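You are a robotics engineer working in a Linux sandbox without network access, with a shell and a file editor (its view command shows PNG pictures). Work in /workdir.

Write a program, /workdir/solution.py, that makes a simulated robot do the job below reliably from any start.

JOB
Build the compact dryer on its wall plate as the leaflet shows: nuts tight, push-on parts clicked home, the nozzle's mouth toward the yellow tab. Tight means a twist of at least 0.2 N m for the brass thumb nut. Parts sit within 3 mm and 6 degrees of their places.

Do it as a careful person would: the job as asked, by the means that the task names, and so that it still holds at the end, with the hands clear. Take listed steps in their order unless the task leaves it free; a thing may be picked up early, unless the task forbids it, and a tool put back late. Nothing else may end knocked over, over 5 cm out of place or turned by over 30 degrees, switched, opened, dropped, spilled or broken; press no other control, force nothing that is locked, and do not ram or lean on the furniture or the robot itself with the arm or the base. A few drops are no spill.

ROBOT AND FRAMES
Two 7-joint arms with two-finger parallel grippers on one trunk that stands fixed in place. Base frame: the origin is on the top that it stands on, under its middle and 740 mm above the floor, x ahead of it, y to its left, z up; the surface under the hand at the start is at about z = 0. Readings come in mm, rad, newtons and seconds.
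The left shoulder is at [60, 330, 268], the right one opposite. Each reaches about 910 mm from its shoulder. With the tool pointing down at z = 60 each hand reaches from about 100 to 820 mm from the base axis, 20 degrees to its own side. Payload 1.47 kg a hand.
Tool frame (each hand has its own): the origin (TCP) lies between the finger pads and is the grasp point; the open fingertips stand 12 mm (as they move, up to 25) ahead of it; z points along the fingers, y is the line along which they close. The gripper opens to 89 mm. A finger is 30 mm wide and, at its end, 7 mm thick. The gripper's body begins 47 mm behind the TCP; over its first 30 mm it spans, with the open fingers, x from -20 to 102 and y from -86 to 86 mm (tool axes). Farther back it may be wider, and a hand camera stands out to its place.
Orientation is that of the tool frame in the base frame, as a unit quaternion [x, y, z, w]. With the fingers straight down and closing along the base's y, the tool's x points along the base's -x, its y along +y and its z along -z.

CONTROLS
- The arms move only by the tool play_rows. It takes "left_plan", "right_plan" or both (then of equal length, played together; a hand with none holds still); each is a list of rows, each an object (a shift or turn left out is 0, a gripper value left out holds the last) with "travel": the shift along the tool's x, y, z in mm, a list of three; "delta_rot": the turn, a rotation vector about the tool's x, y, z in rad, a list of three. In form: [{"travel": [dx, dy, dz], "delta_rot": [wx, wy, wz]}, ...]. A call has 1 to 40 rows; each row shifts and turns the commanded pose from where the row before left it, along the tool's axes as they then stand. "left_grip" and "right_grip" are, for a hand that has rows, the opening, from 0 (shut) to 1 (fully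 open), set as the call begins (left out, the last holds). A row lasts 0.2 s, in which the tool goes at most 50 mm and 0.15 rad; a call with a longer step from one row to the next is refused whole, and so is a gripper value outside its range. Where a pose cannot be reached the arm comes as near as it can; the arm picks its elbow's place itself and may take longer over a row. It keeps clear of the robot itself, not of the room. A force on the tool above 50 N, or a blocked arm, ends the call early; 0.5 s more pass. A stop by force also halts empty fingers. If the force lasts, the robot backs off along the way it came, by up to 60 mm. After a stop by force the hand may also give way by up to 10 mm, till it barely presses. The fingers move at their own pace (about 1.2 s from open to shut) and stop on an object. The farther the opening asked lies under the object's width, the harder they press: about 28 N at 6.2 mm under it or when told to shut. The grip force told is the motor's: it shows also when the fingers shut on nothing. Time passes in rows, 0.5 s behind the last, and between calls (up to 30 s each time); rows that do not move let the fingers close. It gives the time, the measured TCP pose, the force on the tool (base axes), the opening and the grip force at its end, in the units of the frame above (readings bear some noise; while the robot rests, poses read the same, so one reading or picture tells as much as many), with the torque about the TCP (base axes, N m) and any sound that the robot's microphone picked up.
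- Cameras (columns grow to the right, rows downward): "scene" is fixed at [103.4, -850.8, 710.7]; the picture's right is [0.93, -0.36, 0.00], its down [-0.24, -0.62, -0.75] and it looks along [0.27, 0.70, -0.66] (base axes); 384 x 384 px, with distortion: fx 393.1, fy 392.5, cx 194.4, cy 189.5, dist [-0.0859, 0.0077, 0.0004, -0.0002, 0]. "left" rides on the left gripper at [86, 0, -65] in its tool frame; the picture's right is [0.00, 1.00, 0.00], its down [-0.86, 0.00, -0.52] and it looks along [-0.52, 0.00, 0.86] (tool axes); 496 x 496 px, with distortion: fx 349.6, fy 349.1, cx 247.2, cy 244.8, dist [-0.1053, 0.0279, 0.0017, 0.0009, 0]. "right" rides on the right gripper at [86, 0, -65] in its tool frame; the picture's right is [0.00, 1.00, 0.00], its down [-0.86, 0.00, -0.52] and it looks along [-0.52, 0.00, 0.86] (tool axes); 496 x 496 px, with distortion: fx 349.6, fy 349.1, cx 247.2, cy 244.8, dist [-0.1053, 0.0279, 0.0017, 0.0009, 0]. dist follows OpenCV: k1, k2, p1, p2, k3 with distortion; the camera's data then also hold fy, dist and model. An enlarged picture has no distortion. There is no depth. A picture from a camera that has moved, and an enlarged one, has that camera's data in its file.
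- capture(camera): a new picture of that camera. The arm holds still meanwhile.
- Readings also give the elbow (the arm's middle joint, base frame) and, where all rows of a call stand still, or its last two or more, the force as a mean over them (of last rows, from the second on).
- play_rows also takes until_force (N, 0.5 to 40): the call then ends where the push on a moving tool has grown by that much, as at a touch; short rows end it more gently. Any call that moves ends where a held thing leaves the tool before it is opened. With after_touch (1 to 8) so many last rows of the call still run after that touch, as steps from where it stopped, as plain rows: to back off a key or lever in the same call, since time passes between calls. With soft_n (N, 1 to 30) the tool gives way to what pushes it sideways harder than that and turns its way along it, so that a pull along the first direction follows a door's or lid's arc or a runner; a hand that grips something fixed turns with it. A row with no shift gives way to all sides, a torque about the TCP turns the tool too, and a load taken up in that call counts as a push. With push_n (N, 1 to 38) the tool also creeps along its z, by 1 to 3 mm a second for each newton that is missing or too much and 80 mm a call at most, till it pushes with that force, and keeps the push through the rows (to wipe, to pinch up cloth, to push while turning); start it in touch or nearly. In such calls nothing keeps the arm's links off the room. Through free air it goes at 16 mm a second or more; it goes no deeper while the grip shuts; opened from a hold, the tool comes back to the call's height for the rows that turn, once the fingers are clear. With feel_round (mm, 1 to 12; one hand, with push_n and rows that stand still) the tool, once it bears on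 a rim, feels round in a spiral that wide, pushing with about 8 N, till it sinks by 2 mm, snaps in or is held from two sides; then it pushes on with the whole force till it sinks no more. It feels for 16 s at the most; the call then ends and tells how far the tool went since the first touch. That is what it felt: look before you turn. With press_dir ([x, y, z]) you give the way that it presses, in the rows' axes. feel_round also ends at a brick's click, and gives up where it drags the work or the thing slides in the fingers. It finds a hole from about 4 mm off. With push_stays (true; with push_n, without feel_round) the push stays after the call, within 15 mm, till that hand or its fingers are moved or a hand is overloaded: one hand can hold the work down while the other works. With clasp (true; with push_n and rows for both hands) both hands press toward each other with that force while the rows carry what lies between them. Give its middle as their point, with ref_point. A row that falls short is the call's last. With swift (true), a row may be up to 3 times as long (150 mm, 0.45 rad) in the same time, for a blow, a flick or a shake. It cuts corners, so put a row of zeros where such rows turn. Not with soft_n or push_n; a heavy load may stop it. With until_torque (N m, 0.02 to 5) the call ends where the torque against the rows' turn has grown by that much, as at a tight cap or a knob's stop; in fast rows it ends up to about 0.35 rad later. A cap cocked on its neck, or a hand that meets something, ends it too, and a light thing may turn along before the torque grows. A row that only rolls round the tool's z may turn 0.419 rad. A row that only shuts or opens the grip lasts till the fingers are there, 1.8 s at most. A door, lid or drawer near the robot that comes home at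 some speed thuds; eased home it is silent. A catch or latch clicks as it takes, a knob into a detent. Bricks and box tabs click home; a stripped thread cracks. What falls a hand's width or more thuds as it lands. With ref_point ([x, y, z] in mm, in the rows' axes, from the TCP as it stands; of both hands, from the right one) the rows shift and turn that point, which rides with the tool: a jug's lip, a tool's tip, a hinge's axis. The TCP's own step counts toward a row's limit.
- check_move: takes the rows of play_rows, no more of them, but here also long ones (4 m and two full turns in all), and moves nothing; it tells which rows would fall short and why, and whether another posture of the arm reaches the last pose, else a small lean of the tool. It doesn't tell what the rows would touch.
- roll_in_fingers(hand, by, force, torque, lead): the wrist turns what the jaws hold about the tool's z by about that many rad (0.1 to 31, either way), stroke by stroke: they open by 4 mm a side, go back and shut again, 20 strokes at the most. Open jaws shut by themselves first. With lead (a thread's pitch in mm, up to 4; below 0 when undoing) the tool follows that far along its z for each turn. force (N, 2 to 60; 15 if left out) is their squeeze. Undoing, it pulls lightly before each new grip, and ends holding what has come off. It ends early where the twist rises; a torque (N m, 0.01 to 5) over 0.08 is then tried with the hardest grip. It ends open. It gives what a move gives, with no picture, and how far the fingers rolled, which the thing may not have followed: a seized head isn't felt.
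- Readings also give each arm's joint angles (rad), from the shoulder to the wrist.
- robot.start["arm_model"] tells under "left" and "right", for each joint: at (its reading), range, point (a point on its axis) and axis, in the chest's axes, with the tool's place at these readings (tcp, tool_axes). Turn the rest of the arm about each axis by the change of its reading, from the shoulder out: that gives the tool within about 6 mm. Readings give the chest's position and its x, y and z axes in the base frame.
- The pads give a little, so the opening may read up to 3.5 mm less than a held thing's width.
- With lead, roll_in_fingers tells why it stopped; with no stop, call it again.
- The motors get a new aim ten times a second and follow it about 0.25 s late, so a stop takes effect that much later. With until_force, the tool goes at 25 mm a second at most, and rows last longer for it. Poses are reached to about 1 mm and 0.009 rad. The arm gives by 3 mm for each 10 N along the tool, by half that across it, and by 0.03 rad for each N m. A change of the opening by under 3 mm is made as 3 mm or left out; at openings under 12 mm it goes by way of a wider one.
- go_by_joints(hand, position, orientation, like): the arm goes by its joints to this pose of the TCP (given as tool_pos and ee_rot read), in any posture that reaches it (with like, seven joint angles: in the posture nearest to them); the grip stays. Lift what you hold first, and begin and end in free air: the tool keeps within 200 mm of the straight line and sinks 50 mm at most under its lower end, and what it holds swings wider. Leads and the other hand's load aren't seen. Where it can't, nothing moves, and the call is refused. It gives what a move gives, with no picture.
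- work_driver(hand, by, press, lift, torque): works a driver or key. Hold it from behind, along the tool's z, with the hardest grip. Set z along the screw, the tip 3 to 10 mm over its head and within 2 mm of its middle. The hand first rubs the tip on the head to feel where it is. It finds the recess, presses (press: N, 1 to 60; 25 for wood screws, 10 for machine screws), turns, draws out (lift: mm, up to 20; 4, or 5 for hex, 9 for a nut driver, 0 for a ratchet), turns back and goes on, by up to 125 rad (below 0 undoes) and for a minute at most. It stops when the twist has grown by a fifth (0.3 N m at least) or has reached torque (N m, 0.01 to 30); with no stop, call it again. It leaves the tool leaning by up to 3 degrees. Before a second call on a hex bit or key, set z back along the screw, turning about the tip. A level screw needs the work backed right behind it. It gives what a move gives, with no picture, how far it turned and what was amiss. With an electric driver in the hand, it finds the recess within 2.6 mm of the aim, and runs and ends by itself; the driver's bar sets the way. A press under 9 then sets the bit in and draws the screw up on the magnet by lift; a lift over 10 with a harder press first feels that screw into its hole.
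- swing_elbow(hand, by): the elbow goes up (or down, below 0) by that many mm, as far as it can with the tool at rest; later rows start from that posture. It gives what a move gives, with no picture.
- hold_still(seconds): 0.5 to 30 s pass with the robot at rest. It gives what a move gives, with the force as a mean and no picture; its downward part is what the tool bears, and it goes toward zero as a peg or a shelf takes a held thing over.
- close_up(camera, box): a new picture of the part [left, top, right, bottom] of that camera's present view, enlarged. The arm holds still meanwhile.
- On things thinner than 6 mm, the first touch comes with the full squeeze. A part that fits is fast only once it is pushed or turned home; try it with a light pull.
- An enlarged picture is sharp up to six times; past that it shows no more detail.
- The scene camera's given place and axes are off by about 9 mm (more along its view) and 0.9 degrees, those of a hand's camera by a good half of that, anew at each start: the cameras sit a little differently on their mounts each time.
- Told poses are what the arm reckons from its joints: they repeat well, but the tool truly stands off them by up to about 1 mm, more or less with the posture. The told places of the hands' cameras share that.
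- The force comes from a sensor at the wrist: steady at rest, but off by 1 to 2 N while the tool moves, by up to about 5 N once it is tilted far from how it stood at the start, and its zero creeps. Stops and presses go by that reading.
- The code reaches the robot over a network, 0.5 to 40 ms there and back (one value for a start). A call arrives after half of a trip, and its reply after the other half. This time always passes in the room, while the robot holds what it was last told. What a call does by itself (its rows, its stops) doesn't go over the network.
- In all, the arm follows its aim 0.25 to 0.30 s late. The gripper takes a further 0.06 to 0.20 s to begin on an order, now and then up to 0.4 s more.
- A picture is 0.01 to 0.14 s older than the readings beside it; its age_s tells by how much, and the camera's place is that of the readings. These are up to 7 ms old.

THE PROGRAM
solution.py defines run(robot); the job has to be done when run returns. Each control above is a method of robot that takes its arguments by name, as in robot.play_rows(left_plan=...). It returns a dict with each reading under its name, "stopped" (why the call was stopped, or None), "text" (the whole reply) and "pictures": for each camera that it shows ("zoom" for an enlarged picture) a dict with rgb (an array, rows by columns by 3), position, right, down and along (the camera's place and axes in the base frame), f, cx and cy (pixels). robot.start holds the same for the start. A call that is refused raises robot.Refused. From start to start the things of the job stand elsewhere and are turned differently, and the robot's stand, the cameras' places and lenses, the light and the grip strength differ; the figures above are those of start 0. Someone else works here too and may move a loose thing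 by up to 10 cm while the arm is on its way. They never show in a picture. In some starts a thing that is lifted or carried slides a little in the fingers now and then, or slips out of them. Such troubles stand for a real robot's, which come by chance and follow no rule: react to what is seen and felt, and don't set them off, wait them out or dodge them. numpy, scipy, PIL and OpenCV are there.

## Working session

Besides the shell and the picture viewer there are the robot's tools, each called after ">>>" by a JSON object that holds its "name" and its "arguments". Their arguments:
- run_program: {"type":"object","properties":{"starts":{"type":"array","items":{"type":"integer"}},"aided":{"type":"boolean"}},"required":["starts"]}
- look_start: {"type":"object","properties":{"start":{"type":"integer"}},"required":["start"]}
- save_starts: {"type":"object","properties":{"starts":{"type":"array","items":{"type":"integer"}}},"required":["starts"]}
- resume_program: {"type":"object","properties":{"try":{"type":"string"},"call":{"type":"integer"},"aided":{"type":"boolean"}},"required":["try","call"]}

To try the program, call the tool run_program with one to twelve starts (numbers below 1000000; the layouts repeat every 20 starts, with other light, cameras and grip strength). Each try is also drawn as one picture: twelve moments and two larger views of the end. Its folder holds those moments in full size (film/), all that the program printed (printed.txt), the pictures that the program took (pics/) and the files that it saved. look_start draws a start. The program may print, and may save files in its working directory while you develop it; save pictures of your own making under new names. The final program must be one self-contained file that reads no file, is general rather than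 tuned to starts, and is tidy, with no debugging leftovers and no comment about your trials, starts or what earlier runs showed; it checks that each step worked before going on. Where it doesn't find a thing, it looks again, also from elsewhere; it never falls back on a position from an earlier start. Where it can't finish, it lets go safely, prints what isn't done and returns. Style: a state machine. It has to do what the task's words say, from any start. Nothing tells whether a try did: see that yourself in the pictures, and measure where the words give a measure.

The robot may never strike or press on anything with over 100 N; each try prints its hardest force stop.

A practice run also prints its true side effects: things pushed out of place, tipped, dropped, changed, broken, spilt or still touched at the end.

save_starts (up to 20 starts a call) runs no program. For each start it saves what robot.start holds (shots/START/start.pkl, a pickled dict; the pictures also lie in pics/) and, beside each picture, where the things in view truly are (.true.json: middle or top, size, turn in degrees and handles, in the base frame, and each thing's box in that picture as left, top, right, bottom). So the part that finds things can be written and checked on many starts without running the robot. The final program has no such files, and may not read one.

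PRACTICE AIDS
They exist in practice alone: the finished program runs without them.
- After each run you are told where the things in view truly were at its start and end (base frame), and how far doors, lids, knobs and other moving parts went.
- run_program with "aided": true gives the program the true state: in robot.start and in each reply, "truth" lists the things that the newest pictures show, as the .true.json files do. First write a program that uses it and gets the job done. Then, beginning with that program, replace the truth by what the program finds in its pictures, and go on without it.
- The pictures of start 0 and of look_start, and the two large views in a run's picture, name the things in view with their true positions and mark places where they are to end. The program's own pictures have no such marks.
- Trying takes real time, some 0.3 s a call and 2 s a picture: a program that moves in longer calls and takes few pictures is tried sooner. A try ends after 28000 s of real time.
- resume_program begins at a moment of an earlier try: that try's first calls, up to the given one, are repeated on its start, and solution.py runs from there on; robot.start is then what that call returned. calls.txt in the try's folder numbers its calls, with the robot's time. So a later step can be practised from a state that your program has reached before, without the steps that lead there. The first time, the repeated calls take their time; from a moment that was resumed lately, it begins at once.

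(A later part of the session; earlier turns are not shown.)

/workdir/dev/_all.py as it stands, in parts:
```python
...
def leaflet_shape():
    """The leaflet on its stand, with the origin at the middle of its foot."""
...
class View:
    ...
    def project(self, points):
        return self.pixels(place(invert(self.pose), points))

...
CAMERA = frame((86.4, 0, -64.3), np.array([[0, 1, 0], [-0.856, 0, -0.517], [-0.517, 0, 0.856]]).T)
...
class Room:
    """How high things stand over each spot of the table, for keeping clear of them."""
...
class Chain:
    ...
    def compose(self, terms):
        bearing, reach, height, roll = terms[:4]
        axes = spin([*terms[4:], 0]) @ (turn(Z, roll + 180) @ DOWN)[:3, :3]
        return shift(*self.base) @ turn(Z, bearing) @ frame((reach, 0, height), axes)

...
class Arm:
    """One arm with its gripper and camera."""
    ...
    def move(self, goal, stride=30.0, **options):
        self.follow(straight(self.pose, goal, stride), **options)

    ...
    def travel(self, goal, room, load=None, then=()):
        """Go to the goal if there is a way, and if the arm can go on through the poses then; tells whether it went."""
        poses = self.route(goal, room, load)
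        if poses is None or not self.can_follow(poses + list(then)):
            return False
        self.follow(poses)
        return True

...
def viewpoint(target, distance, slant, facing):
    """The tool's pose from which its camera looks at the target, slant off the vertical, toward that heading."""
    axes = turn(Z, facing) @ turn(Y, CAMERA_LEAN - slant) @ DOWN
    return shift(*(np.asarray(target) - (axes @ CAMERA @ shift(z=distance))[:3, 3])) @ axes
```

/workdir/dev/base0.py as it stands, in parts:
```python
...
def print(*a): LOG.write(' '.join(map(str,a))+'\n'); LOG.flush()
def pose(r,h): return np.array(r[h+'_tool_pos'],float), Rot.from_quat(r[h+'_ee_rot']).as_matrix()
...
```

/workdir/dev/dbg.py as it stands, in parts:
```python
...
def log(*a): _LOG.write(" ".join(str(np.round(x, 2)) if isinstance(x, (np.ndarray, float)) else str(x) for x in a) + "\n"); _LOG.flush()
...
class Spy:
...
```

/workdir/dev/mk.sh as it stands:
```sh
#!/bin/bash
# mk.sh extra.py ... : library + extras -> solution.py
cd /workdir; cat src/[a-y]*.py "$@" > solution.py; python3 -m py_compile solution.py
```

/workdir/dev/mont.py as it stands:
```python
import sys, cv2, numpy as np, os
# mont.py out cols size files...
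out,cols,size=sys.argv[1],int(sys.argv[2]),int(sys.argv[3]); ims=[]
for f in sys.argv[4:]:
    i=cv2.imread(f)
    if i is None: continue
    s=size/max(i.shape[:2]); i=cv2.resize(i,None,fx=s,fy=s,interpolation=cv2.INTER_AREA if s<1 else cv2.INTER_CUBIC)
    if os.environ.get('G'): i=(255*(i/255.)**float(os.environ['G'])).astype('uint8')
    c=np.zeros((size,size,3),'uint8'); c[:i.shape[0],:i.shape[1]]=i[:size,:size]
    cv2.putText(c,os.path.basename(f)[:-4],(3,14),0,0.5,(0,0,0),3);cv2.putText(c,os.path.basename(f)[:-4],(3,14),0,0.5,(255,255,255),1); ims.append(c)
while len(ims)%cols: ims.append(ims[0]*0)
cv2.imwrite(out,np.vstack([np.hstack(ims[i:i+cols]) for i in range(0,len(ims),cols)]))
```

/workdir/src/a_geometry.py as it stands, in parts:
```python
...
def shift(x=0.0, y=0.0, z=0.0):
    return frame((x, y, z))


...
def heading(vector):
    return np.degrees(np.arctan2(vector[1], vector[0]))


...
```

```bash
cd /workdir; cat src/e_arm.py
```

```text
# ---------------------------------------------------------------------------
# The arms, and the room that they move in
# ---------------------------------------------------------------------------

DOWN = frame(axes=np.diag([-1.0, 1.0, -1.0]))
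CAMERA = frame((86.4, 0, -64.3), np.array([[0, 1, 0], [-0.856, 0, -0.517], [-0.517, 0, 0.856]]).T)
CAMERA_LEAN = 31.1
FULL_OPENING = 89.0
BALL = np.vstack([[(0, 0, -1)], circle(0.71, -0.71, count=8), circle(1, 0, count=10)])


class Setback(Exception):
    """A step did not go as planned; what was known about the part in hand may no longer hold."""


@functools.lru_cache(maxsize=None)
def gripper(width):
    """The gripper's shape and its skin at an opening of so many whole mm."""
    shape = gripper_shape(width)
    return shape, skin(shape, 7.0)


class Room:
    """How high things stand over each spot of the table, for keeping clear of them."""

    CORNER, SIZE = np.array([-150, -950]), (1000, 1900)

    def __init__(self, things):
        self.blocks = sorted((place(pose, solid.corners) for shape, pose in things for solid in shape.solids),
                             key=lambda corners: corners[:, 2].max())
        self.maps = {}

    def heights(self, margin):
        if margin not in self.maps:
            heights = np.full(self.SIZE, 1.0, np.float32)
            for corners in self.blocks:
                outline = cv2.convexHull((corners[:, :2] - self.CORNER)[:, ::-1].round().astype(np.int32))
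                top = float(corners[:, 2].max() + min(margin, 0.6 * margin + 1))
                cv2.fillConvexPoly(heights, outline, top)
                cv2.polylines(heights, [outline], True, top, max(1, 2 * margin))
            self.maps[margin] = heights
        return self.maps[margin]

    def clear(self, points, margin):
        cells = (points[:, :2] - self.CORNER).round().astype(int).clip(0, np.array(self.SIZE) - 1)
        return bool(np.all(points[:, 2] >= self.heights(margin)[cells[:, 0], cells[:, 1]]))

    def clearance(self, points):
        """The widest of a few margins that all the points keep, or 0."""
        widest = 0
        for margin in (2, 4, 7, 12, 20):
            if not self.clear(points, margin):
                break
            widest = margin
        return widest


class Chain:
    """An arm's joints: where they put the tool, and which angles reach a pose."""

    def __init__(self, model, chest):
        self.zero, self.limits = np.array(model["at"]), np.array(model["range"])
        self.points, self.axes = np.array(model["point"]) + chest, unit(np.array(model["axis"]))
        self.tool = frame(np.array(model["tcp"]) + chest, Rotation.from_matrix(np.array(model["tool_axes"]).T).as_matrix())
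        self.base = self.points[0, :2]
        self.sense = np.sign(self.axes[0, 2])

    def forward(self, joints):
        """The tool's pose, and each joint's place and axis."""
        motion, points, axes = np.eye(4), [], []
        for point, axis, angle in zip(self.points, self.axes, joints - self.zero):
            points.append(place(motion, point))
            axes.append(motion[:3, :3] @ axis)
            rotation = spin(axis * angle)
            motion = motion @ frame(point - rotation @ point, rotation)
        return motion @ self.tool, np.array(points), np.array(axes)

    def inverse(self, pose, joints, rounds=12):
        """Joint angles near the given ones, the elbow drawn upward, that reach the pose; None if there are none."""
        joints = np.array(joints, float)
        for _ in range(rounds):
            tool, points, axes = self.forward(joints)
            error = np.r_[(pose - tool)[:3, 3] / 300, cv2.Rodrigues(pose[:3, :3] @ tool[:3, :3].T)[0][:, 0]]
            if np.abs(error).max() < 0.003:
                inside = np.all((joints > self.limits[:, 0] + 0.06) & (joints < self.limits[:, 1] - 0.06))
                return joints if inside else None
            slopes = np.vstack([np.cross(axes, tool[:3, 3] - points).T / 300, axes.T])
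            slopes[:, 2] = 0
            step = slopes.T @ np.linalg.solve(slopes @ slopes.T + 1e-4 * np.eye(6), error)
            step[2] = -0.5 * joints[2]
            joints += step * min(1, 0.5 / np.abs(step).max())
        return None

    def posture(self, pose):
        """The usual elbow-up joint angles for a pose, or None."""
        bearing, _, _, roll = self.describe(pose)[:4]
        guess = np.radians([self.sense * bearing, 0, 0, 110, 0, 60, -self.sense * roll])
        return self.inverse(pose, guess, 30)

    def describe(self, pose):
        """A pose as bearing, reach and height from the arm's base, the wrist's roll, and the tool's lean."""
        out = pose[:2, 3] - self.base
        bearing = heading(out)
        axes = (turn(Z, -bearing) @ pose)[:3, :3]
        lean = unit(np.cross(-Z, axes[:, 2])) * np.arccos(np.clip(-axes[2, 2], -1, 1))
        return np.array([bearing, np.linalg.norm(out), pose[2, 3], heading(spin(-lean) @ axes[:, 0]), *lean[:2]])

    def compose(self, terms):
        bearing, reach, height, roll = terms[:4]
        axes = spin([*terms[4:], 0]) @ (turn(Z, roll + 180) @ DOWN)[:3, :3]
        return shift(*self.base) @ turn(Z, bearing) @ frame((reach, 0, height), axes)

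    def links(self, joints):
        """Points on the underside of the forearm and the wrist."""
        points = self.forward(joints)[1]
        centres = np.linspace(points[3], points[4], 7)
        return (centres[:, None] + 62 * BALL).reshape(-1, 3)


def rows_through(start, poses):
    rows = []
    for pose in poses:
        step = invert(start) @ pose
        rows.append({"travel": step[:3, 3].tolist(), "delta_rot": rotvec_of(step).tolist()})
        start = pose
    return rows


def straight(start, goal, stride=30.0):
    distance, angle = gap(start, goal)
    count = int(max(distance / stride, angle / 7)) + 1
    return [between(start, goal, (index + 1) / count) for index in range(count)]


class Arm:
    """One arm with its gripper and camera."""

    def __init__(self, robot, side):
        self.robot, self.side = robot, side
        self.chain = Chain(robot.start["arm_model"][side], np.array(robot.start["chest position"]))
        self.mount, self.zoom = np.eye(4), 1.0
        self.lens = View(robot.start["pictures"][side])
        self.read(robot.start)

    def read(self, reply):
        side = self.side
        self.pose = frame(reply[f"{side}_tool_pos"], Rotation.from_quat(reply[f"{side}_ee_rot"]).as_matrix())
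        self.joints = np.array(reply[f"{side}_joint angles"])
        self.force = np.array(reply[f"{side}_wrist_force"])
        self.width = reply[f"{side}_gripper_width"]
        self.stopped, self.text = reply["stopped"] or "", reply["text"]

    def call(self, control, **arguments):
        try:
            self.read(getattr(self.robot, control)(**arguments))
        except self.robot.Refused as refusal:
            raise Setback(f"{control} was refused: {refusal}") from refusal

    def play(self, rows, width=None, **options):
        if width is not None:
            options[f"{self.side}_grip"] = float(np.clip(width / FULL_OPENING, 0, 1))
        for first in range(0, len(rows), 40):
            self.call("play_rows", **{f"{self.side}_plan": rows[first:first + 40]}, **options)
            if self.stopped:
                break

    def follow(self, poses, **options):
        """Go through the poses in free air; anything that stops the arm is a setback."""
        self.play(rows_through(self.pose, poses), **options)
        if self.stopped or gap(self.pose, poses[-1])[0] > 8:
            raise Setback(f"the {self.side} arm did not get there: {self.stopped or 'it fell short'}")

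    def move(self, goal, stride=30.0, **options):
        self.follow(straight(self.pose, goal, stride), **options)

    def feel(self, way, force, stride=4.0, **options):
        """Shift by way (base axes) until something pushes back with that force; tells whether it did."""
        self.play(rows_through(self.pose, straight(self.pose, shift(*way) @ self.pose, stride)),
                  until_force=force, **options)
        return bool(self.stopped)

    def grip(self, width):
        self.play([{}, {}], width)

    def can_follow(self, poses):
        """The robot's own word on whether it reaches the poses and keeps clear of itself."""
        every = len(poses) // 40 + 1
        rows = rows_through(self.pose, poses[::-1][::every][::-1])
        try:
            return "short" not in self.robot.check_move(**{f"{self.side}_plan": rows})["text"]
        except self.robot.Refused:
            return False

    def arc(self, start, goal):
        """Poses from start to goal round the arm's base, the wrist rolling the way that its joint allows."""
        first, last = self.chain.describe(start), self.chain.describe(goal)
        distance = abs(np.radians(last[0] - first[0])) * max(first[1], last[1]) + np.linalg.norm((last - first)[1:3])
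        angle = abs(last[0] - first[0] + last[3] - first[3]) + np.degrees(np.linalg.norm((last - first)[4:]))
        count = int(max(distance / 35, angle / 7)) + 1
        while True:
            poses = [self.chain.compose(terms) for terms in np.linspace(first, last, count + 1)]
            if all(gap(a, b)[1] < 8 for a, b in zip(poses, poses[1:])):
                return poses[1:]
            count += 1 + count // 5

    def hull(self, width=None):
        return gripper(int(round(self.width if width is None else width)))[1]

    def route(self, goal, room, load=None, start=None):
        """The lowest way to the goal that keeps clear of the room: up, across and down. None if there is none."""
        start = self.pose if start is None else start
        hull = self.hull() if load is None else np.vstack([self.hull(), load])
        ends = [min(12, room.clearance(place(pose, hull))) for pose in (start, goal)]
        if not ends[1]:
            return None
        for level in (0, 90, 130, 170, 220, 280, 350, 430):
            above = [shift(z=max(0, level - pose[2, 3])) @ pose for pose in (start, goal)]
            legs = [(straight(start, above[0]), ends[0]), (self.arc(*above), 12 if level else min(max(ends), 12)),
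                    (straight(above[1], goal), ends[1])]
            if all(not margin or room.clear(place(between(a, b, share), hull), margin)
                   for poses, margin in legs for a, b in zip(poses[:1] + poses, poses) for share in (0.5, 1)):
                poses = [pose for leg, _ in legs for pose in leg]
                if self.reaches(poses, room):
                    return [b for a, b in zip([start] + poses, poses) if max(gap(a, b)) > 0.05] or [goal]
        return None

    def reaches(self, poses, room):
        joints = self.chain.posture(poses[0])
        for pose in poses:
            joints = None if joints is None else self.chain.inverse(pose, joints)
            if joints is None or not room.clear(self.chain.links(joints), 12):
                return False
        return True

    def travel(self, goal, room, load=None, then=()):
        """Go to the goal if there is a way, and if the arm can go on through the poses then; tells whether it went."""
        poses = self.route(goal, room, load)
        if poses is None or not self.can_follow(poses + list(then)):
            return False
        self.follow(poses)
        return True

    def look(self, points=None, blockers=()):
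        """A picture, enlarged to hold the given points if there are any."""
        if points is None:
            picture = self.robot.capture(camera=self.side)["pictures"][self.side]
        else:
            self.lens.pose = self.pose @ CAMERA @ self.mount
            pixels = self.lens.project(points)
            pixels = self.lens.centre + 0.97 * (pixels - self.lens.centre)
            side = float(np.clip(np.ptp(pixels, axis=0).max(), 84, self.lens.size.min() - 1))
            corner = ((pixels.min(0) + pixels.max(0) - side) / 2).clip(0, self.lens.size - 1 - side)
            box = [int(value) for value in (*corner, *(corner + side))]
            picture = self.robot.close_up(camera=self.side, box=box)["pictures"]["zoom"]
        view = View(picture, self.mount, [(gripper(int(round(self.width)))[0], self.pose), *blockers])
        view.focal *= self.zoom
        return view


def viewpoint(target, distance, slant, facing):
    """The tool's pose from which its camera looks at the target, slant off the vertical, toward that heading."""
    axes = turn(Z, facing) @ turn(Y, CAMERA_LEAN - slant) @ DOWN
    return shift(*(np.asarray(target) - (axes @ CAMERA @ shift(z=distance))[:3, 3])) @ axes
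```

View /workdir/pics/leaflet.png

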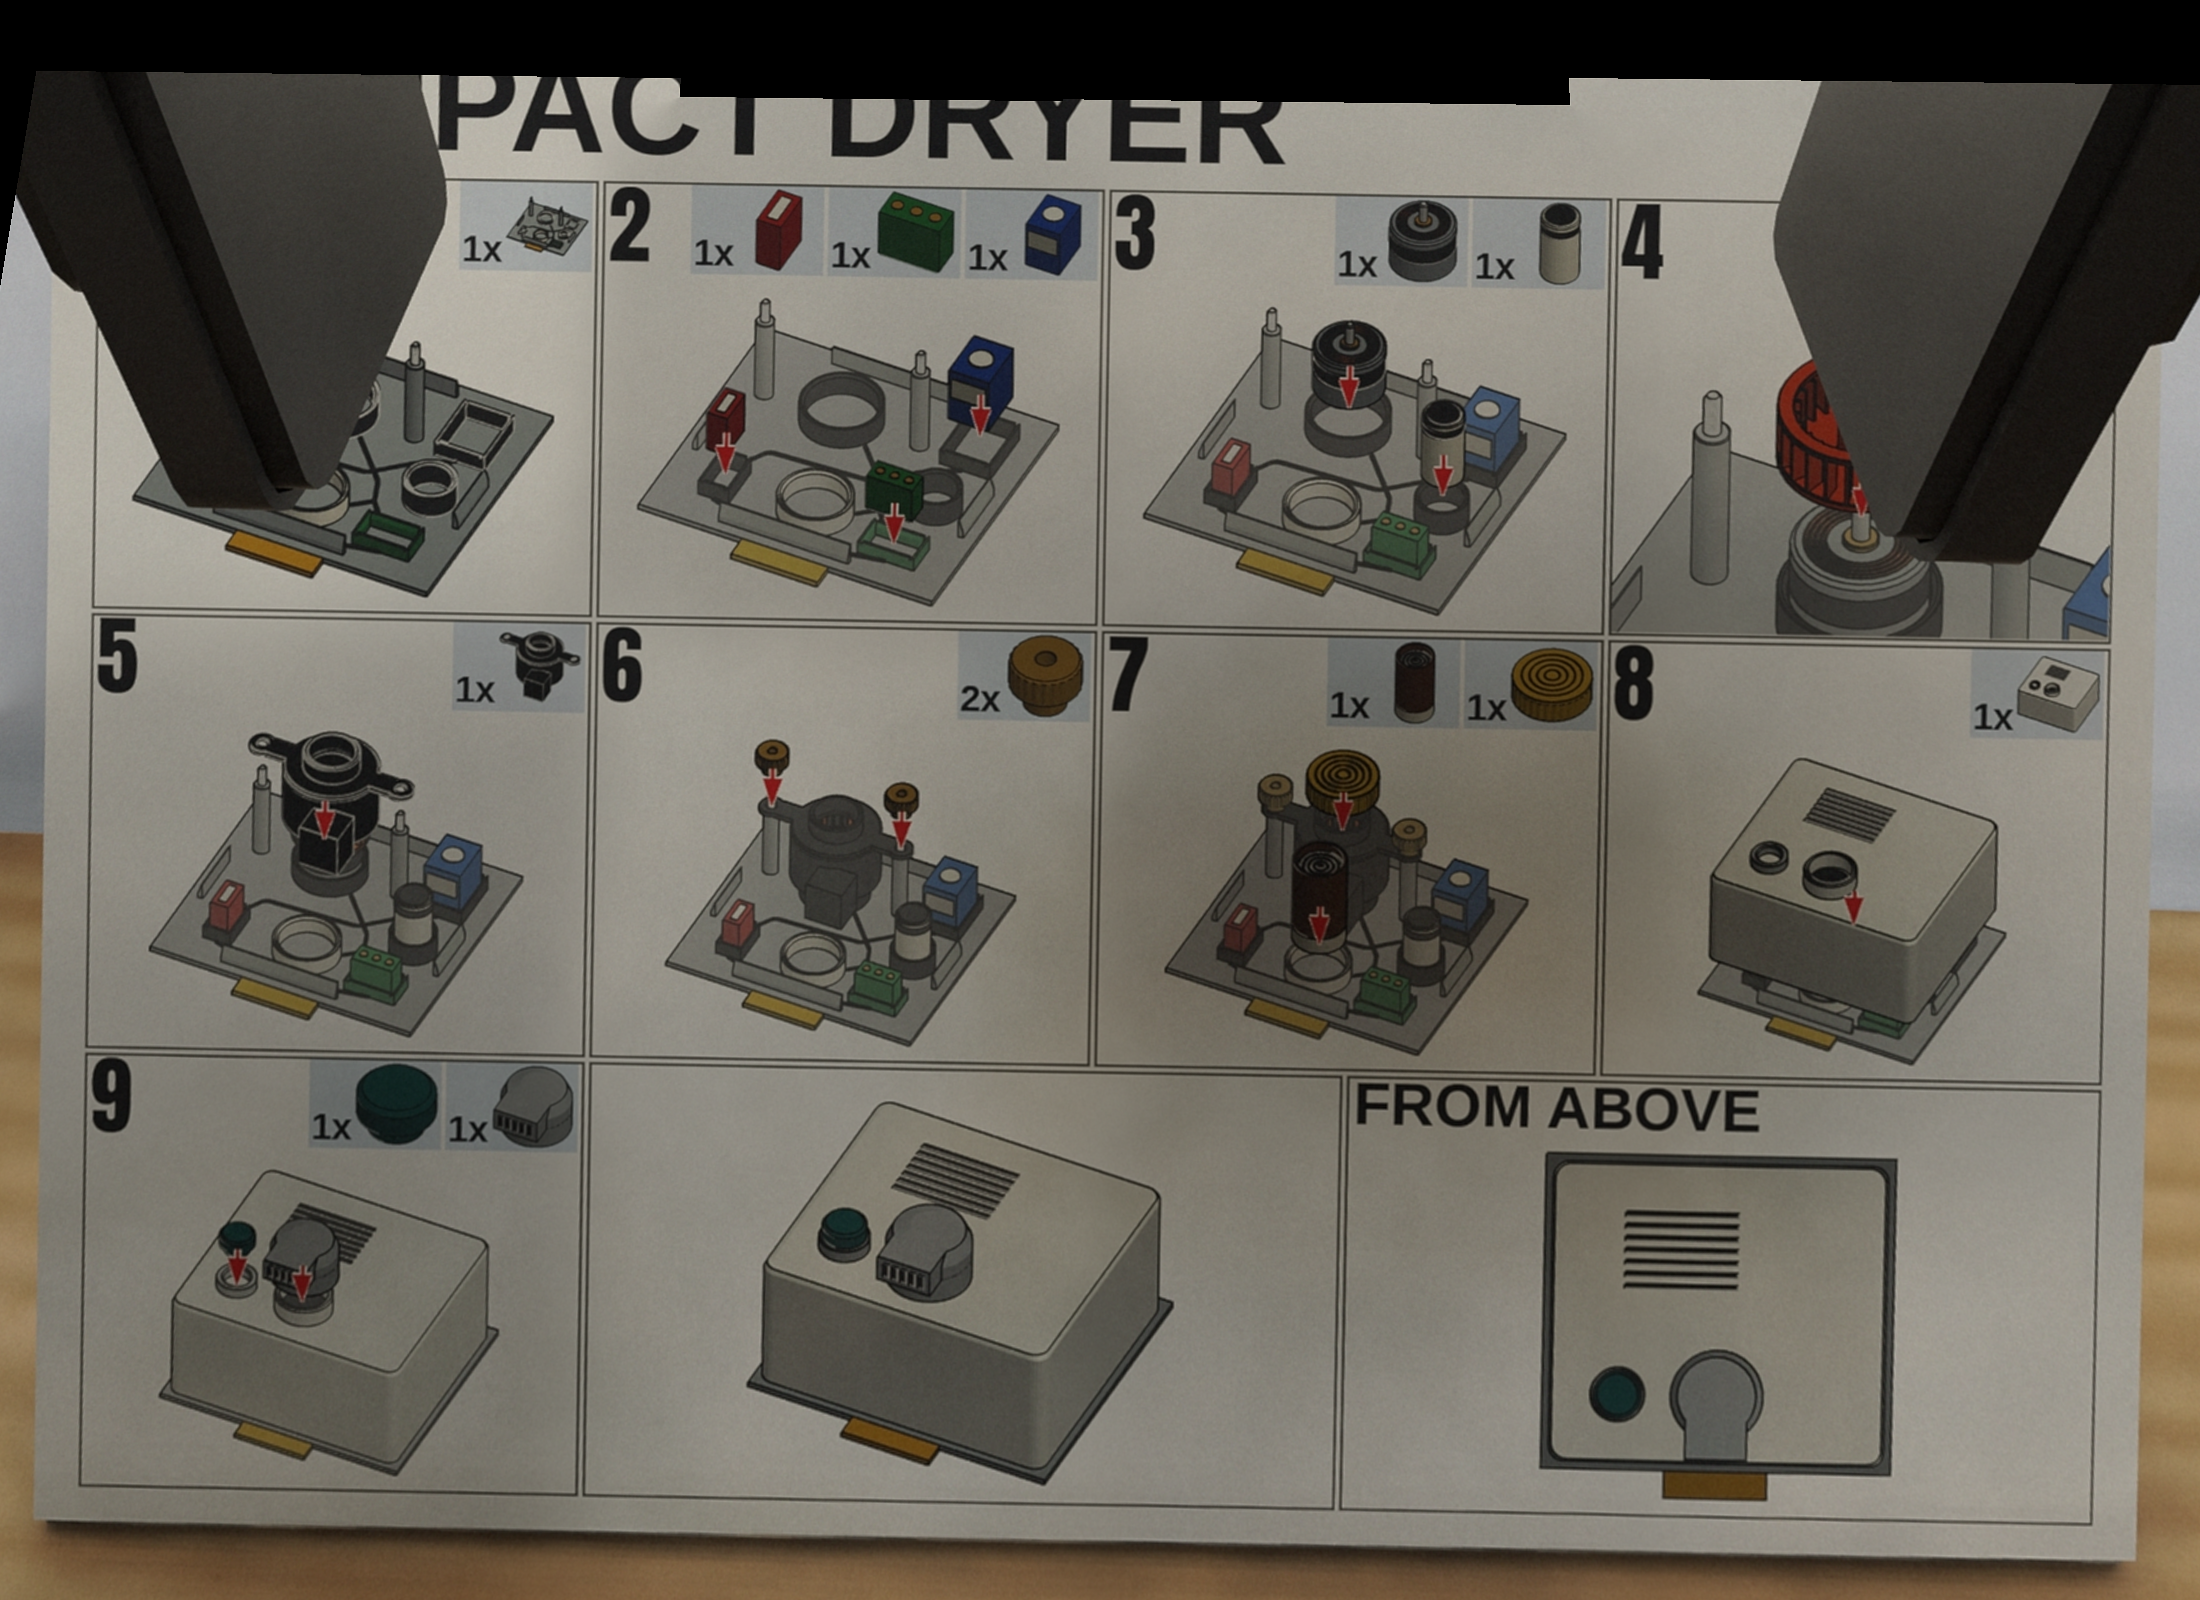

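>>> {"name": "run_program", "arguments": {"starts": [0,1], "aided": true}}

```text
start 0: the program ran to its end; ended at 28 s after 18 calls; force stops 0; side effects: none; picture: runs/008_start0/film.png
truly, at the start (base frame, mm): white capacitor middle [221.0, 101.0, 26.0], turned 28.0 degrees; fan motor middle [200.0, -96.0, 27.0], turned -135.0 degrees; black fan housing middle [416.0, -354.0, 30.0], turned -86.0 degrees; blue timer middle [449.0, -188.0, 14.0], turned -110.0 degrees; green terminal block middle [269.0, -299.0, 8.0], turned -158.0 degrees; red fuse carrier middle [319.0, 163.0, 7.0], turned 101.0 degrees; orange fan middle [261.0, -195.0, 11.0], turned 77.0 degrees; brass thumb nut middle [160.0, -446.0, 10.0], turned -14.0 degrees; brass thumb nut middle [175.0, -337.0, 10.0], turned -63.0 degrees; yellow air filter middle [346.0, -515.0, 9.0], turned 54.0 degrees; brown heater middle [451.0, 200.0, 20.0], turned 18.0 degrees; white dryer cover middle [487.0, 377.0, 56.0], turned -75.0 degrees; air nozzle middle [214.0, 234.0, 21.0], turned 109.0 degrees; dryer wall plate middle [357.0, -10.0, 41.0], turned -90.0 degrees; dryer leaflet middle [633.0, -41.0, 133.0], turned -88.0 degrees
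truly, at the end (base frame, mm): white capacitor middle [221.0, 101.0, 26.0], turned 28.0 degrees; fan motor middle [200.0, -96.0, 27.0], turned -135.0 degrees; black fan housing middle [416.0, -354.0, 30.0], turned -86.0 degrees; blue timer middle [449.0, -188.0, 14.0], turned -110.0 degrees; green terminal block middle [269.0, -299.0, 8.0], turned -158.0 degrees; red fuse carrier middle [319.0, 163.0, 7.0], turned 101.0 degrees; orange fan middle [261.0, -195.0, 11.0], turned 77.0 degrees; brass thumb nut middle [160.0, -446.0, 10.0], turned -14.0 degrees; brass thumb nut middle [175.0, -337.0, 10.0], turned -63.0 degrees; yellow air filter middle [346.0, -515.0, 9.0], turned 54.0 degrees; brown heater middle [451.0, 200.0, 20.0], turned 18.0 degrees; white dryer cover middle [487.0, 377.0, 56.0], turned -75.0 degrees; air nozzle middle [214.0, 234.0, 21.0], turned 109.0 degrees; teal button cap middle [150.0, 157.0, 10.0], turned 5.0 degrees; white valve head middle [415.0, 640.0, 26.0], turned -90.0 degrees; white valve head middle [415.0, 690.0, 26.0], turned -90.0 degrees

start 1: the program ran to its end; ended at 27 s after 18 calls; force stops 0; side effects: none; picture: runs/008_start1/film.png
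truly, at the start (base frame, mm): white capacitor middle [257.0, -357.0, 26.0], turned -9.0 degrees; fan motor middle [436.0, -439.0, 27.0], turned -138.0 degrees; black fan housing middle [491.0, -670.0, 30.0], turned 95.0 degrees; blue timer middle [510.0, -532.0, 14.0], turned 47.0 degrees; green terminal block middle [320.0, -446.0, 8.0], turned -50.0 degrees; red fuse carrier middle [356.0, 15.0, 7.0], turned 145.0 degrees; orange fan middle [377.0, -553.0, 11.0], turned -173.0 degrees; brass thumb nut middle [472.0, -350.0, 10.0], turned -34.0 degrees; brass thumb nut middle [495.0, -230.0, 10.0], turned -161.0 degrees; yellow air filter middle [80.0, -508.0, 9.0], turned -159.0 degrees; white dryer cover middle [581.0, 128.0, 56.0], turned -166.0 degrees; air nozzle middle [144.0, 47.0, 21.0], turned -74.0 degrees; teal button cap middle [349.0, -49.0, 10.0], turned -164.0 degrees; dryer wall plate middle [357.0, -210.0, 41.0], turned -90.0 degrees; dryer leaflet middle [639.0, -260.0, 133.0], turned -90.0 degrees
truly, at the end (base frame, mm): white capacitor middle [257.0, -357.0, 26.0], turned -9.0 degrees; fan motor middle [436.0, -439.0, 27.0], turned -138.0 degrees; black fan housing middle [491.0, -670.0, 30.0], turned 95.0 degrees; blue timer middle [510.0, -532.0, 14.0], turned 47.0 degrees; green terminal block middle [320.0, -446.0, 8.0], turned -50.0 degrees; red fuse carrier middle [356.0, 15.0, 7.0], turned 145.0 degrees; orange fan middle [377.0, -553.0, 11.0], turned -173.0 degrees; brass thumb nut middle [472.0, -350.0, 10.0], turned -34.0 degrees; brass thumb nut middle [495.0, -230.0, 10.0], turned -161.0 degrees; yellow air filter middle [80.0, -508.0, 9.0], turned -159.0 degrees; brown heater middle [210.0, -64.0, 20.0], turned -104.0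 degrees; white dryer cover middle [581.0, 128.0, 56.0], turned -166.0 degrees; air nozzle middle [144.0, 47.0, 21.0], turned -74.0 degrees; teal button cap middle [349.0, -49.0, 10.0], turned -164.0 degrees; dryer wall plate middle [357.0, -210.0, 41.0], turned -90.0 degrees; manifold board middle [327.0, 760.0, 18.0], turned -90.0 degrees
```

```bash
cd /workdir; cat runs/008_start0/log.txt | cut -c1-200; ls runs/008_start0 runs/008_start0/pics; python3 dev/mont.py pics/a.png 4 496 runs/008_start0/pics/0{0,1}[1-9]*.png runs/008_start1/pics/0{0,1}[1-9]*.png 2>&1 | tail -1
```

```text
  #1 t1.6 play l {'left_plan': 5} [386.9, 61.0, 429.4] F [0.1, 0.1, -0.2] w 88.7 j [-0.1 -0.  -2.4] 
  #2 t3.4 play r {'right_plan': 6} [438.0, -438.1, 429.7] F [-0.3, -0.1, 0.2] w 88.7 j [0.7 0.2 2.7] 
  #4 t7.9 play r {'right_plan': 19} [337.0, -659.3, 430.3] F [-0.3, 0.0, 0.2] w 88.7 j [ 0.2  0.  -0. ] 
park True
  #6 t14.7 play l {'left_plan': 31} [299.5, 100.2, 420.8] F [0.5, -0.8, -1.2] w 88.7 j [0.5 0.  0.7] 
go True
  #9 t18.2 play l {'left_plan': 14} [300.0, 429.7, 420.8] F [0.2, -0.8, -1.6] w 88.7 j [-0.3 -0.3 -0.1] 
go True
  #12 t21.4 play l {'left_plan': 12} [335.7, 660.1, 430.2] F [-0.3, 0.2, 0.2] w 88.7 j [-0.8 -0.1  0.1] 
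park True
  #14 t24.6 play r {'right_plan': 12} [299.7, -499.8, 419.9] F [-0.8, 0.1, 1.2] w 88.7 j [-0.   0.4 -1. ] 
go True
  #17 t27.5 play r {'right_plan': 11} [299.7, -180.1, 419.4] F [-0.7, 0.1, 1.1] w 88.7 j [ 0.5  0.7 -0.2] 
go True
runs/008_start0:
calls.txt
film
film.png
log.txt
pics
printed.txt
solution.py
survey.pkl

runs/008_start0/pics:
000_left.json
000_left.png
000_right.json
000_right.png
000_scene.json
000_scene.png
009_left.json
009_left.png
012_left.json
012_left.png
018_right.json
018_right.png
022_right.json
022_right.png
```

```bash
cd /workdir; python3 dev/mont.py pics/a.png 4 496 $(ls runs/008_start0/pics/*.png runs/008_start1/pics/*.png | grep -v /000_)
```

```text
(no output)
```

View /workdir/pics/a.png

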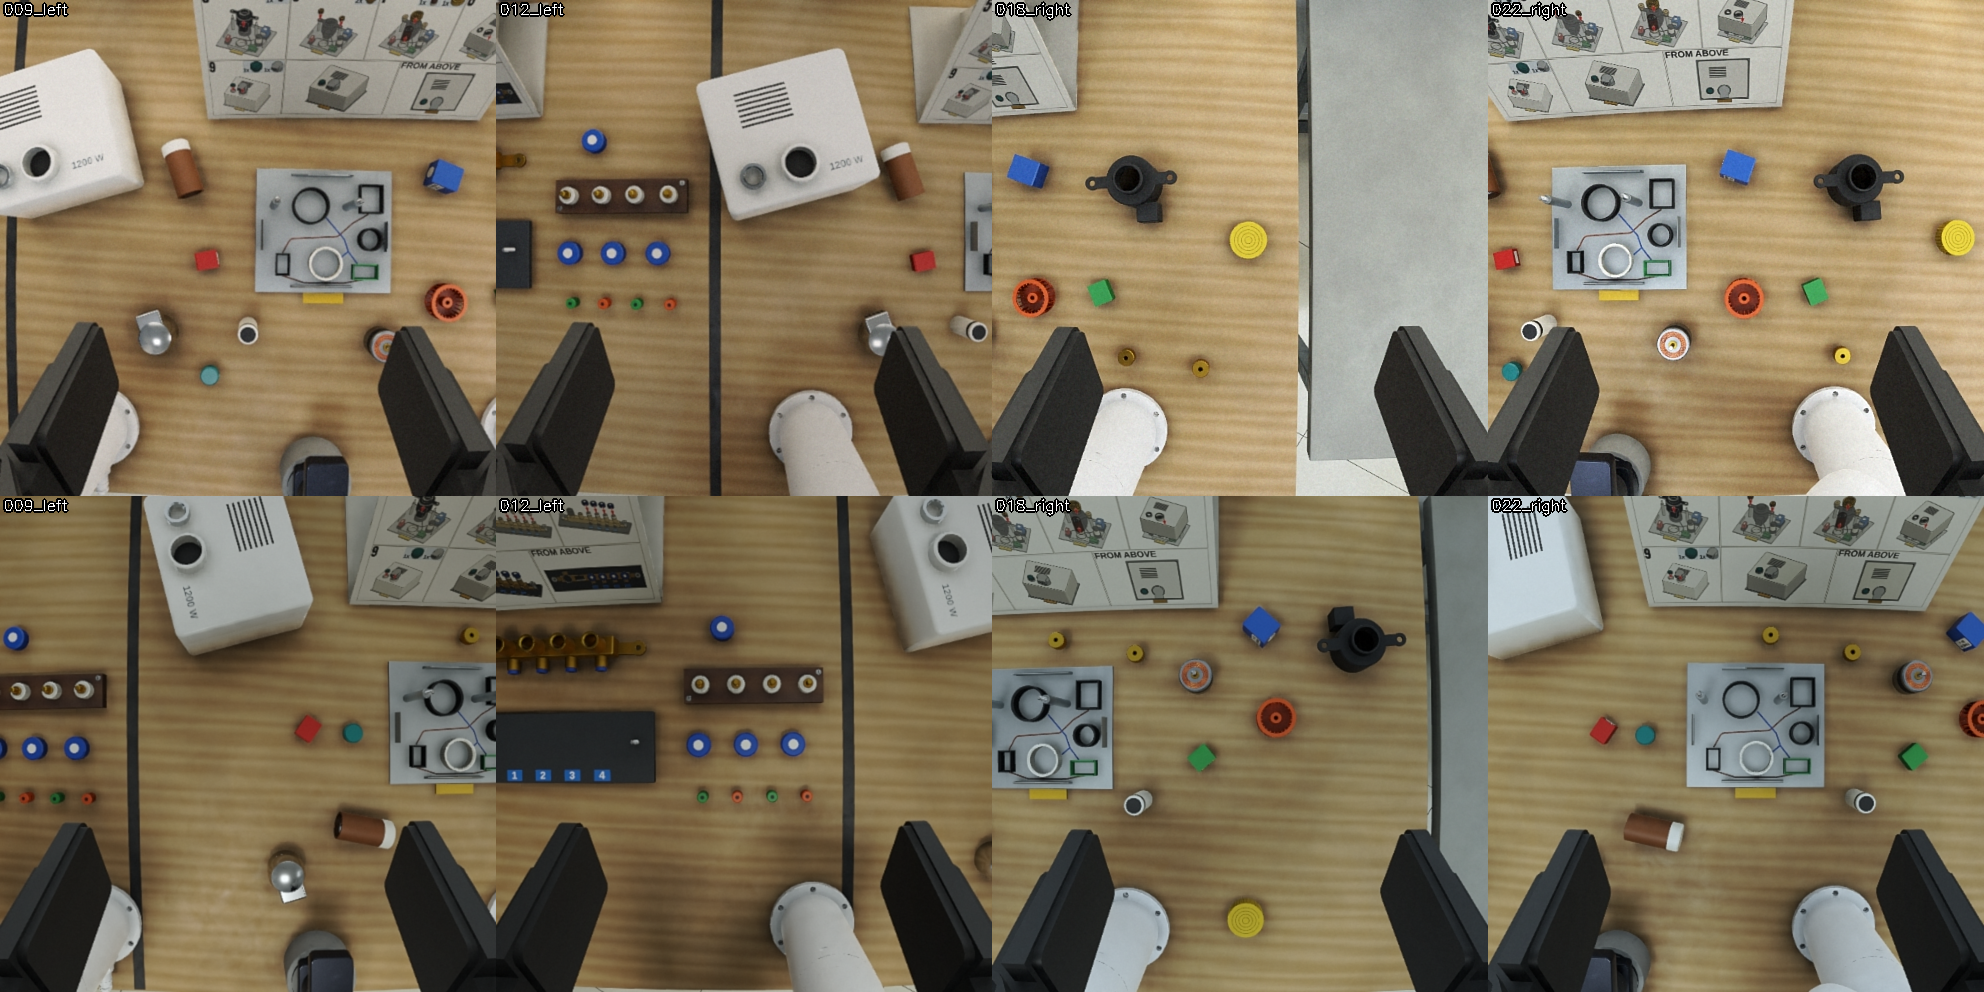

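```bash
cd /workdir; df -h . | tail -1; python3 - <<'E'
import pickle
o=pickle.load(open('runs/008_start0/survey.pkl','rb'))
print(o[0][2].keys()); 
for t in o[0][3][:3]: print(t)
E
cat > dev/t_survey.py <<'E'
def run(robot):
    robot=Spy(robot); arms={s:Arm(robot,s) for s in ('left','right')}; room=Room([])
    for a in arms.values(): a.move(shift(z=430-a.pose[2,3])@a.pose)
    out=[]
    def keep(kind,a,p,truth=None):
        p=dict(p); p['rgb']=cv2.imencode('.png',p['rgb'])[1]; out.append((kind,a.side,a.pose,p,truth))
    def park(s):
        k=1 if s=='left' else -1
        log('park',arms[s].travel(arms[s].chain.compose([50*k,430,430,0,0,0]),room))
    T={t['name']:t for t in robot.start['truth']}
    park('right'); done=[]
    for s,ys in (('left',(495,165)),('right',(-495,-165))):
        a=arms[s]
        for y in ys:
            log('go',a.travel(viewpoint((340,y,0),520,0,180),room))
            r=robot.capture(camera=s); keep('wide',a,r['pictures'][s],r['truth'])
            for t in r['truth']:
                T[t['name']]=t; c=np.array(t['middle'])
                if abs(c[1]-y)<(166 if abs(y)<200 else 400) and abs(c[1])>=abs(y)-165 and max(t['size'])<150:
                    a.lens.pose=a.pose@CAMERA; px=a.lens.project(c[None])[0]; h=42
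                    px=px.clip(h,495-h).astype(int)
                    keep('close',a,robot.close_up(camera=s,box=[int(px[0]-h),int(px[1]-h),int(px[0]+h),int(px[1]+h)])['pictures']['zoom'],t)
        if 'dryer wall plate' in T:
            c=np.array(T['dryer wall plate']['middle'],float)+(8,0,0); c[2]=20
            b=heading(c[:2]-a.chain.base); l=T['dryer leaflet']['middle']
            rm=Room([(leaflet_shape(),shift(l[0]-95,l[1],0))])
            for roll,sl in ((0,10),(-60,32),(-130,22),(60,32),(130,22)):
                ok=a.travel(viewpoint(c+(0,0,0),330,sl,b+180+roll),rm); log('cal',roll,ok)
                if ok: keep('cal',a,robot.capture(camera=s)['pictures'][s],T['dryer wall plate'])
            a.move(shift(z=430-a.pose[2,3])@a.pose)
        if s=='left': park('left')
    pickle.dump(out,open('survey.pkl','wb'))
E
dev/mk.sh dev/dbg.py dev/t_survey.py
```

```text
/dev/vda        252G  1.7G   80G   3% /
dict_keys(['position', 'right', 'down', 'along', 'f', 'cx', 'cy', 'fy', 'dist', 'model', 'age_s', 'rgb'])
{'name': 'white capacitor', 'centre': [221.0, 101.0, 26.0], 'size': [27.0, 27.0, 52.0], 'yaw': 28.0, 'tilt': 0, 'foot_top_z': [0.0, 52.0]}
{'name': 'fan motor', 'centre': [200.0, -96.0, 27.0], 'size': [46.0, 46.0, 53.0], 'yaw': -135.0, 'tilt': 0, 'foot_top_z': [0.0, 53.0]}
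{'name': 'black fan housing', 'centre': [416.0, -354.0, 30.0], 'size': [127.0, 92.0, 60.0], 'yaw': -86.0, 'tilt': 0, 'foot_top_z': [0.0, 60.0]}
```

```bash
cd /workdir; sed -i "s/'middle'/'centre'/g" dev/t_survey.py; dev/mk.sh dev/dbg.py dev/t_survey.py
```

```text
(no output)
```

>>> {"name": "run_program", "arguments": {"starts": [0], "aided": true}}

```text
start 0: the program ran to its end; ended at 71 s after 65 calls; force stops 0; side effects: none; picture: runs/009_start0/film.png
truly, at the start (base frame, mm): white capacitor middle [221.0, 101.0, 26.0], turned 28.0 degrees; fan motor middle [200.0, -96.0, 27.0], turned -135.0 degrees; black fan housing middle [416.0, -354.0, 30.0], turned -86.0 degrees; blue timer middle [449.0, -188.0, 14.0], turned -110.0 degrees; green terminal block middle [269.0, -299.0, 8.0], turned -158.0 degrees; red fuse carrier middle [319.0, 163.0, 7.0], turned 101.0 degrees; orange fan middle [261.0, -195.0, 11.0], turned 77.0 degrees; brass thumb nut middle [160.0, -446.0, 10.0], turned -14.0 degrees; brass thumb nut middle [175.0, -337.0, 10.0], turned -63.0 degrees; yellow air filter middle [346.0, -515.0, 9.0], turned 54.0 degrees; brown heater middle [451.0, 200.0, 20.0], turned 18.0 degrees; white dryer cover middle [487.0, 377.0, 56.0], turned -75.0 degrees; air nozzle middle [214.0, 234.0, 21.0], turned 109.0 degrees; dryer wall plate middle [357.0, -10.0, 41.0], turned -90.0 degrees; dryer leaflet middle [633.0, -41.0, 133.0], turned -88.0 degrees
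truly, at the end (base frame, mm): white capacitor middle [221.0, 101.0, 26.0], turned 28.0 degrees; fan motor middle [200.0, -96.0, 27.0], turned -135.0 degrees; black fan housing middle [416.0, -354.0, 30.0], turned -86.0 degrees; blue timer middle [449.0, -188.0, 14.0], turned -110.0 degrees; green terminal block middle [269.0, -299.0, 8.0], turned -158.0 degrees; red fuse carrier middle [319.0, 163.0, 7.0], turned 101.0 degrees; orange fan middle [261.0, -195.0, 11.0], turned 77.0 degrees; brass thumb nut middle [160.0, -446.0, 10.0], turned -14.0 degrees; brass thumb nut middle [175.0, -337.0, 10.0], turned -63.0 degrees; yellow air filter middle [346.0, -515.0, 9.0], turned 54.0 degrees; brown heater middle [451.0, 200.0, 20.0], turned 18.0 degrees; white dryer cover middle [487.0, 377.0, 56.0], turned -75.0 degrees; air nozzle middle [214.0, 234.0, 21.0], turned 109.0 degrees; teal button cap middle [150.0, 157.0, 10.0], turned 5.0 degrees; white valve head middle [415.0, 640.0, 26.0], turned -90.0 degrees; white valve head middle [415.0, 690.0, 26.0], turned -90.0 degrees
```

```bash
cd /workdir; d=$(ls -d runs/*_start0 | tail -1); grep -v '#' $d/log.txt | tr '\n' ' '; python3 dev/mont.py pics/a.png 7 280 $(ls $d/pics/*.png | grep -v /000_)
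```

```text
park True go True go True cal 0 True cal -60 True cal -130 True cal 60 True cal 130 True park True go True go True cal 0 True cal -60 True cal -130 True cal 60 True cal 130 True 
```

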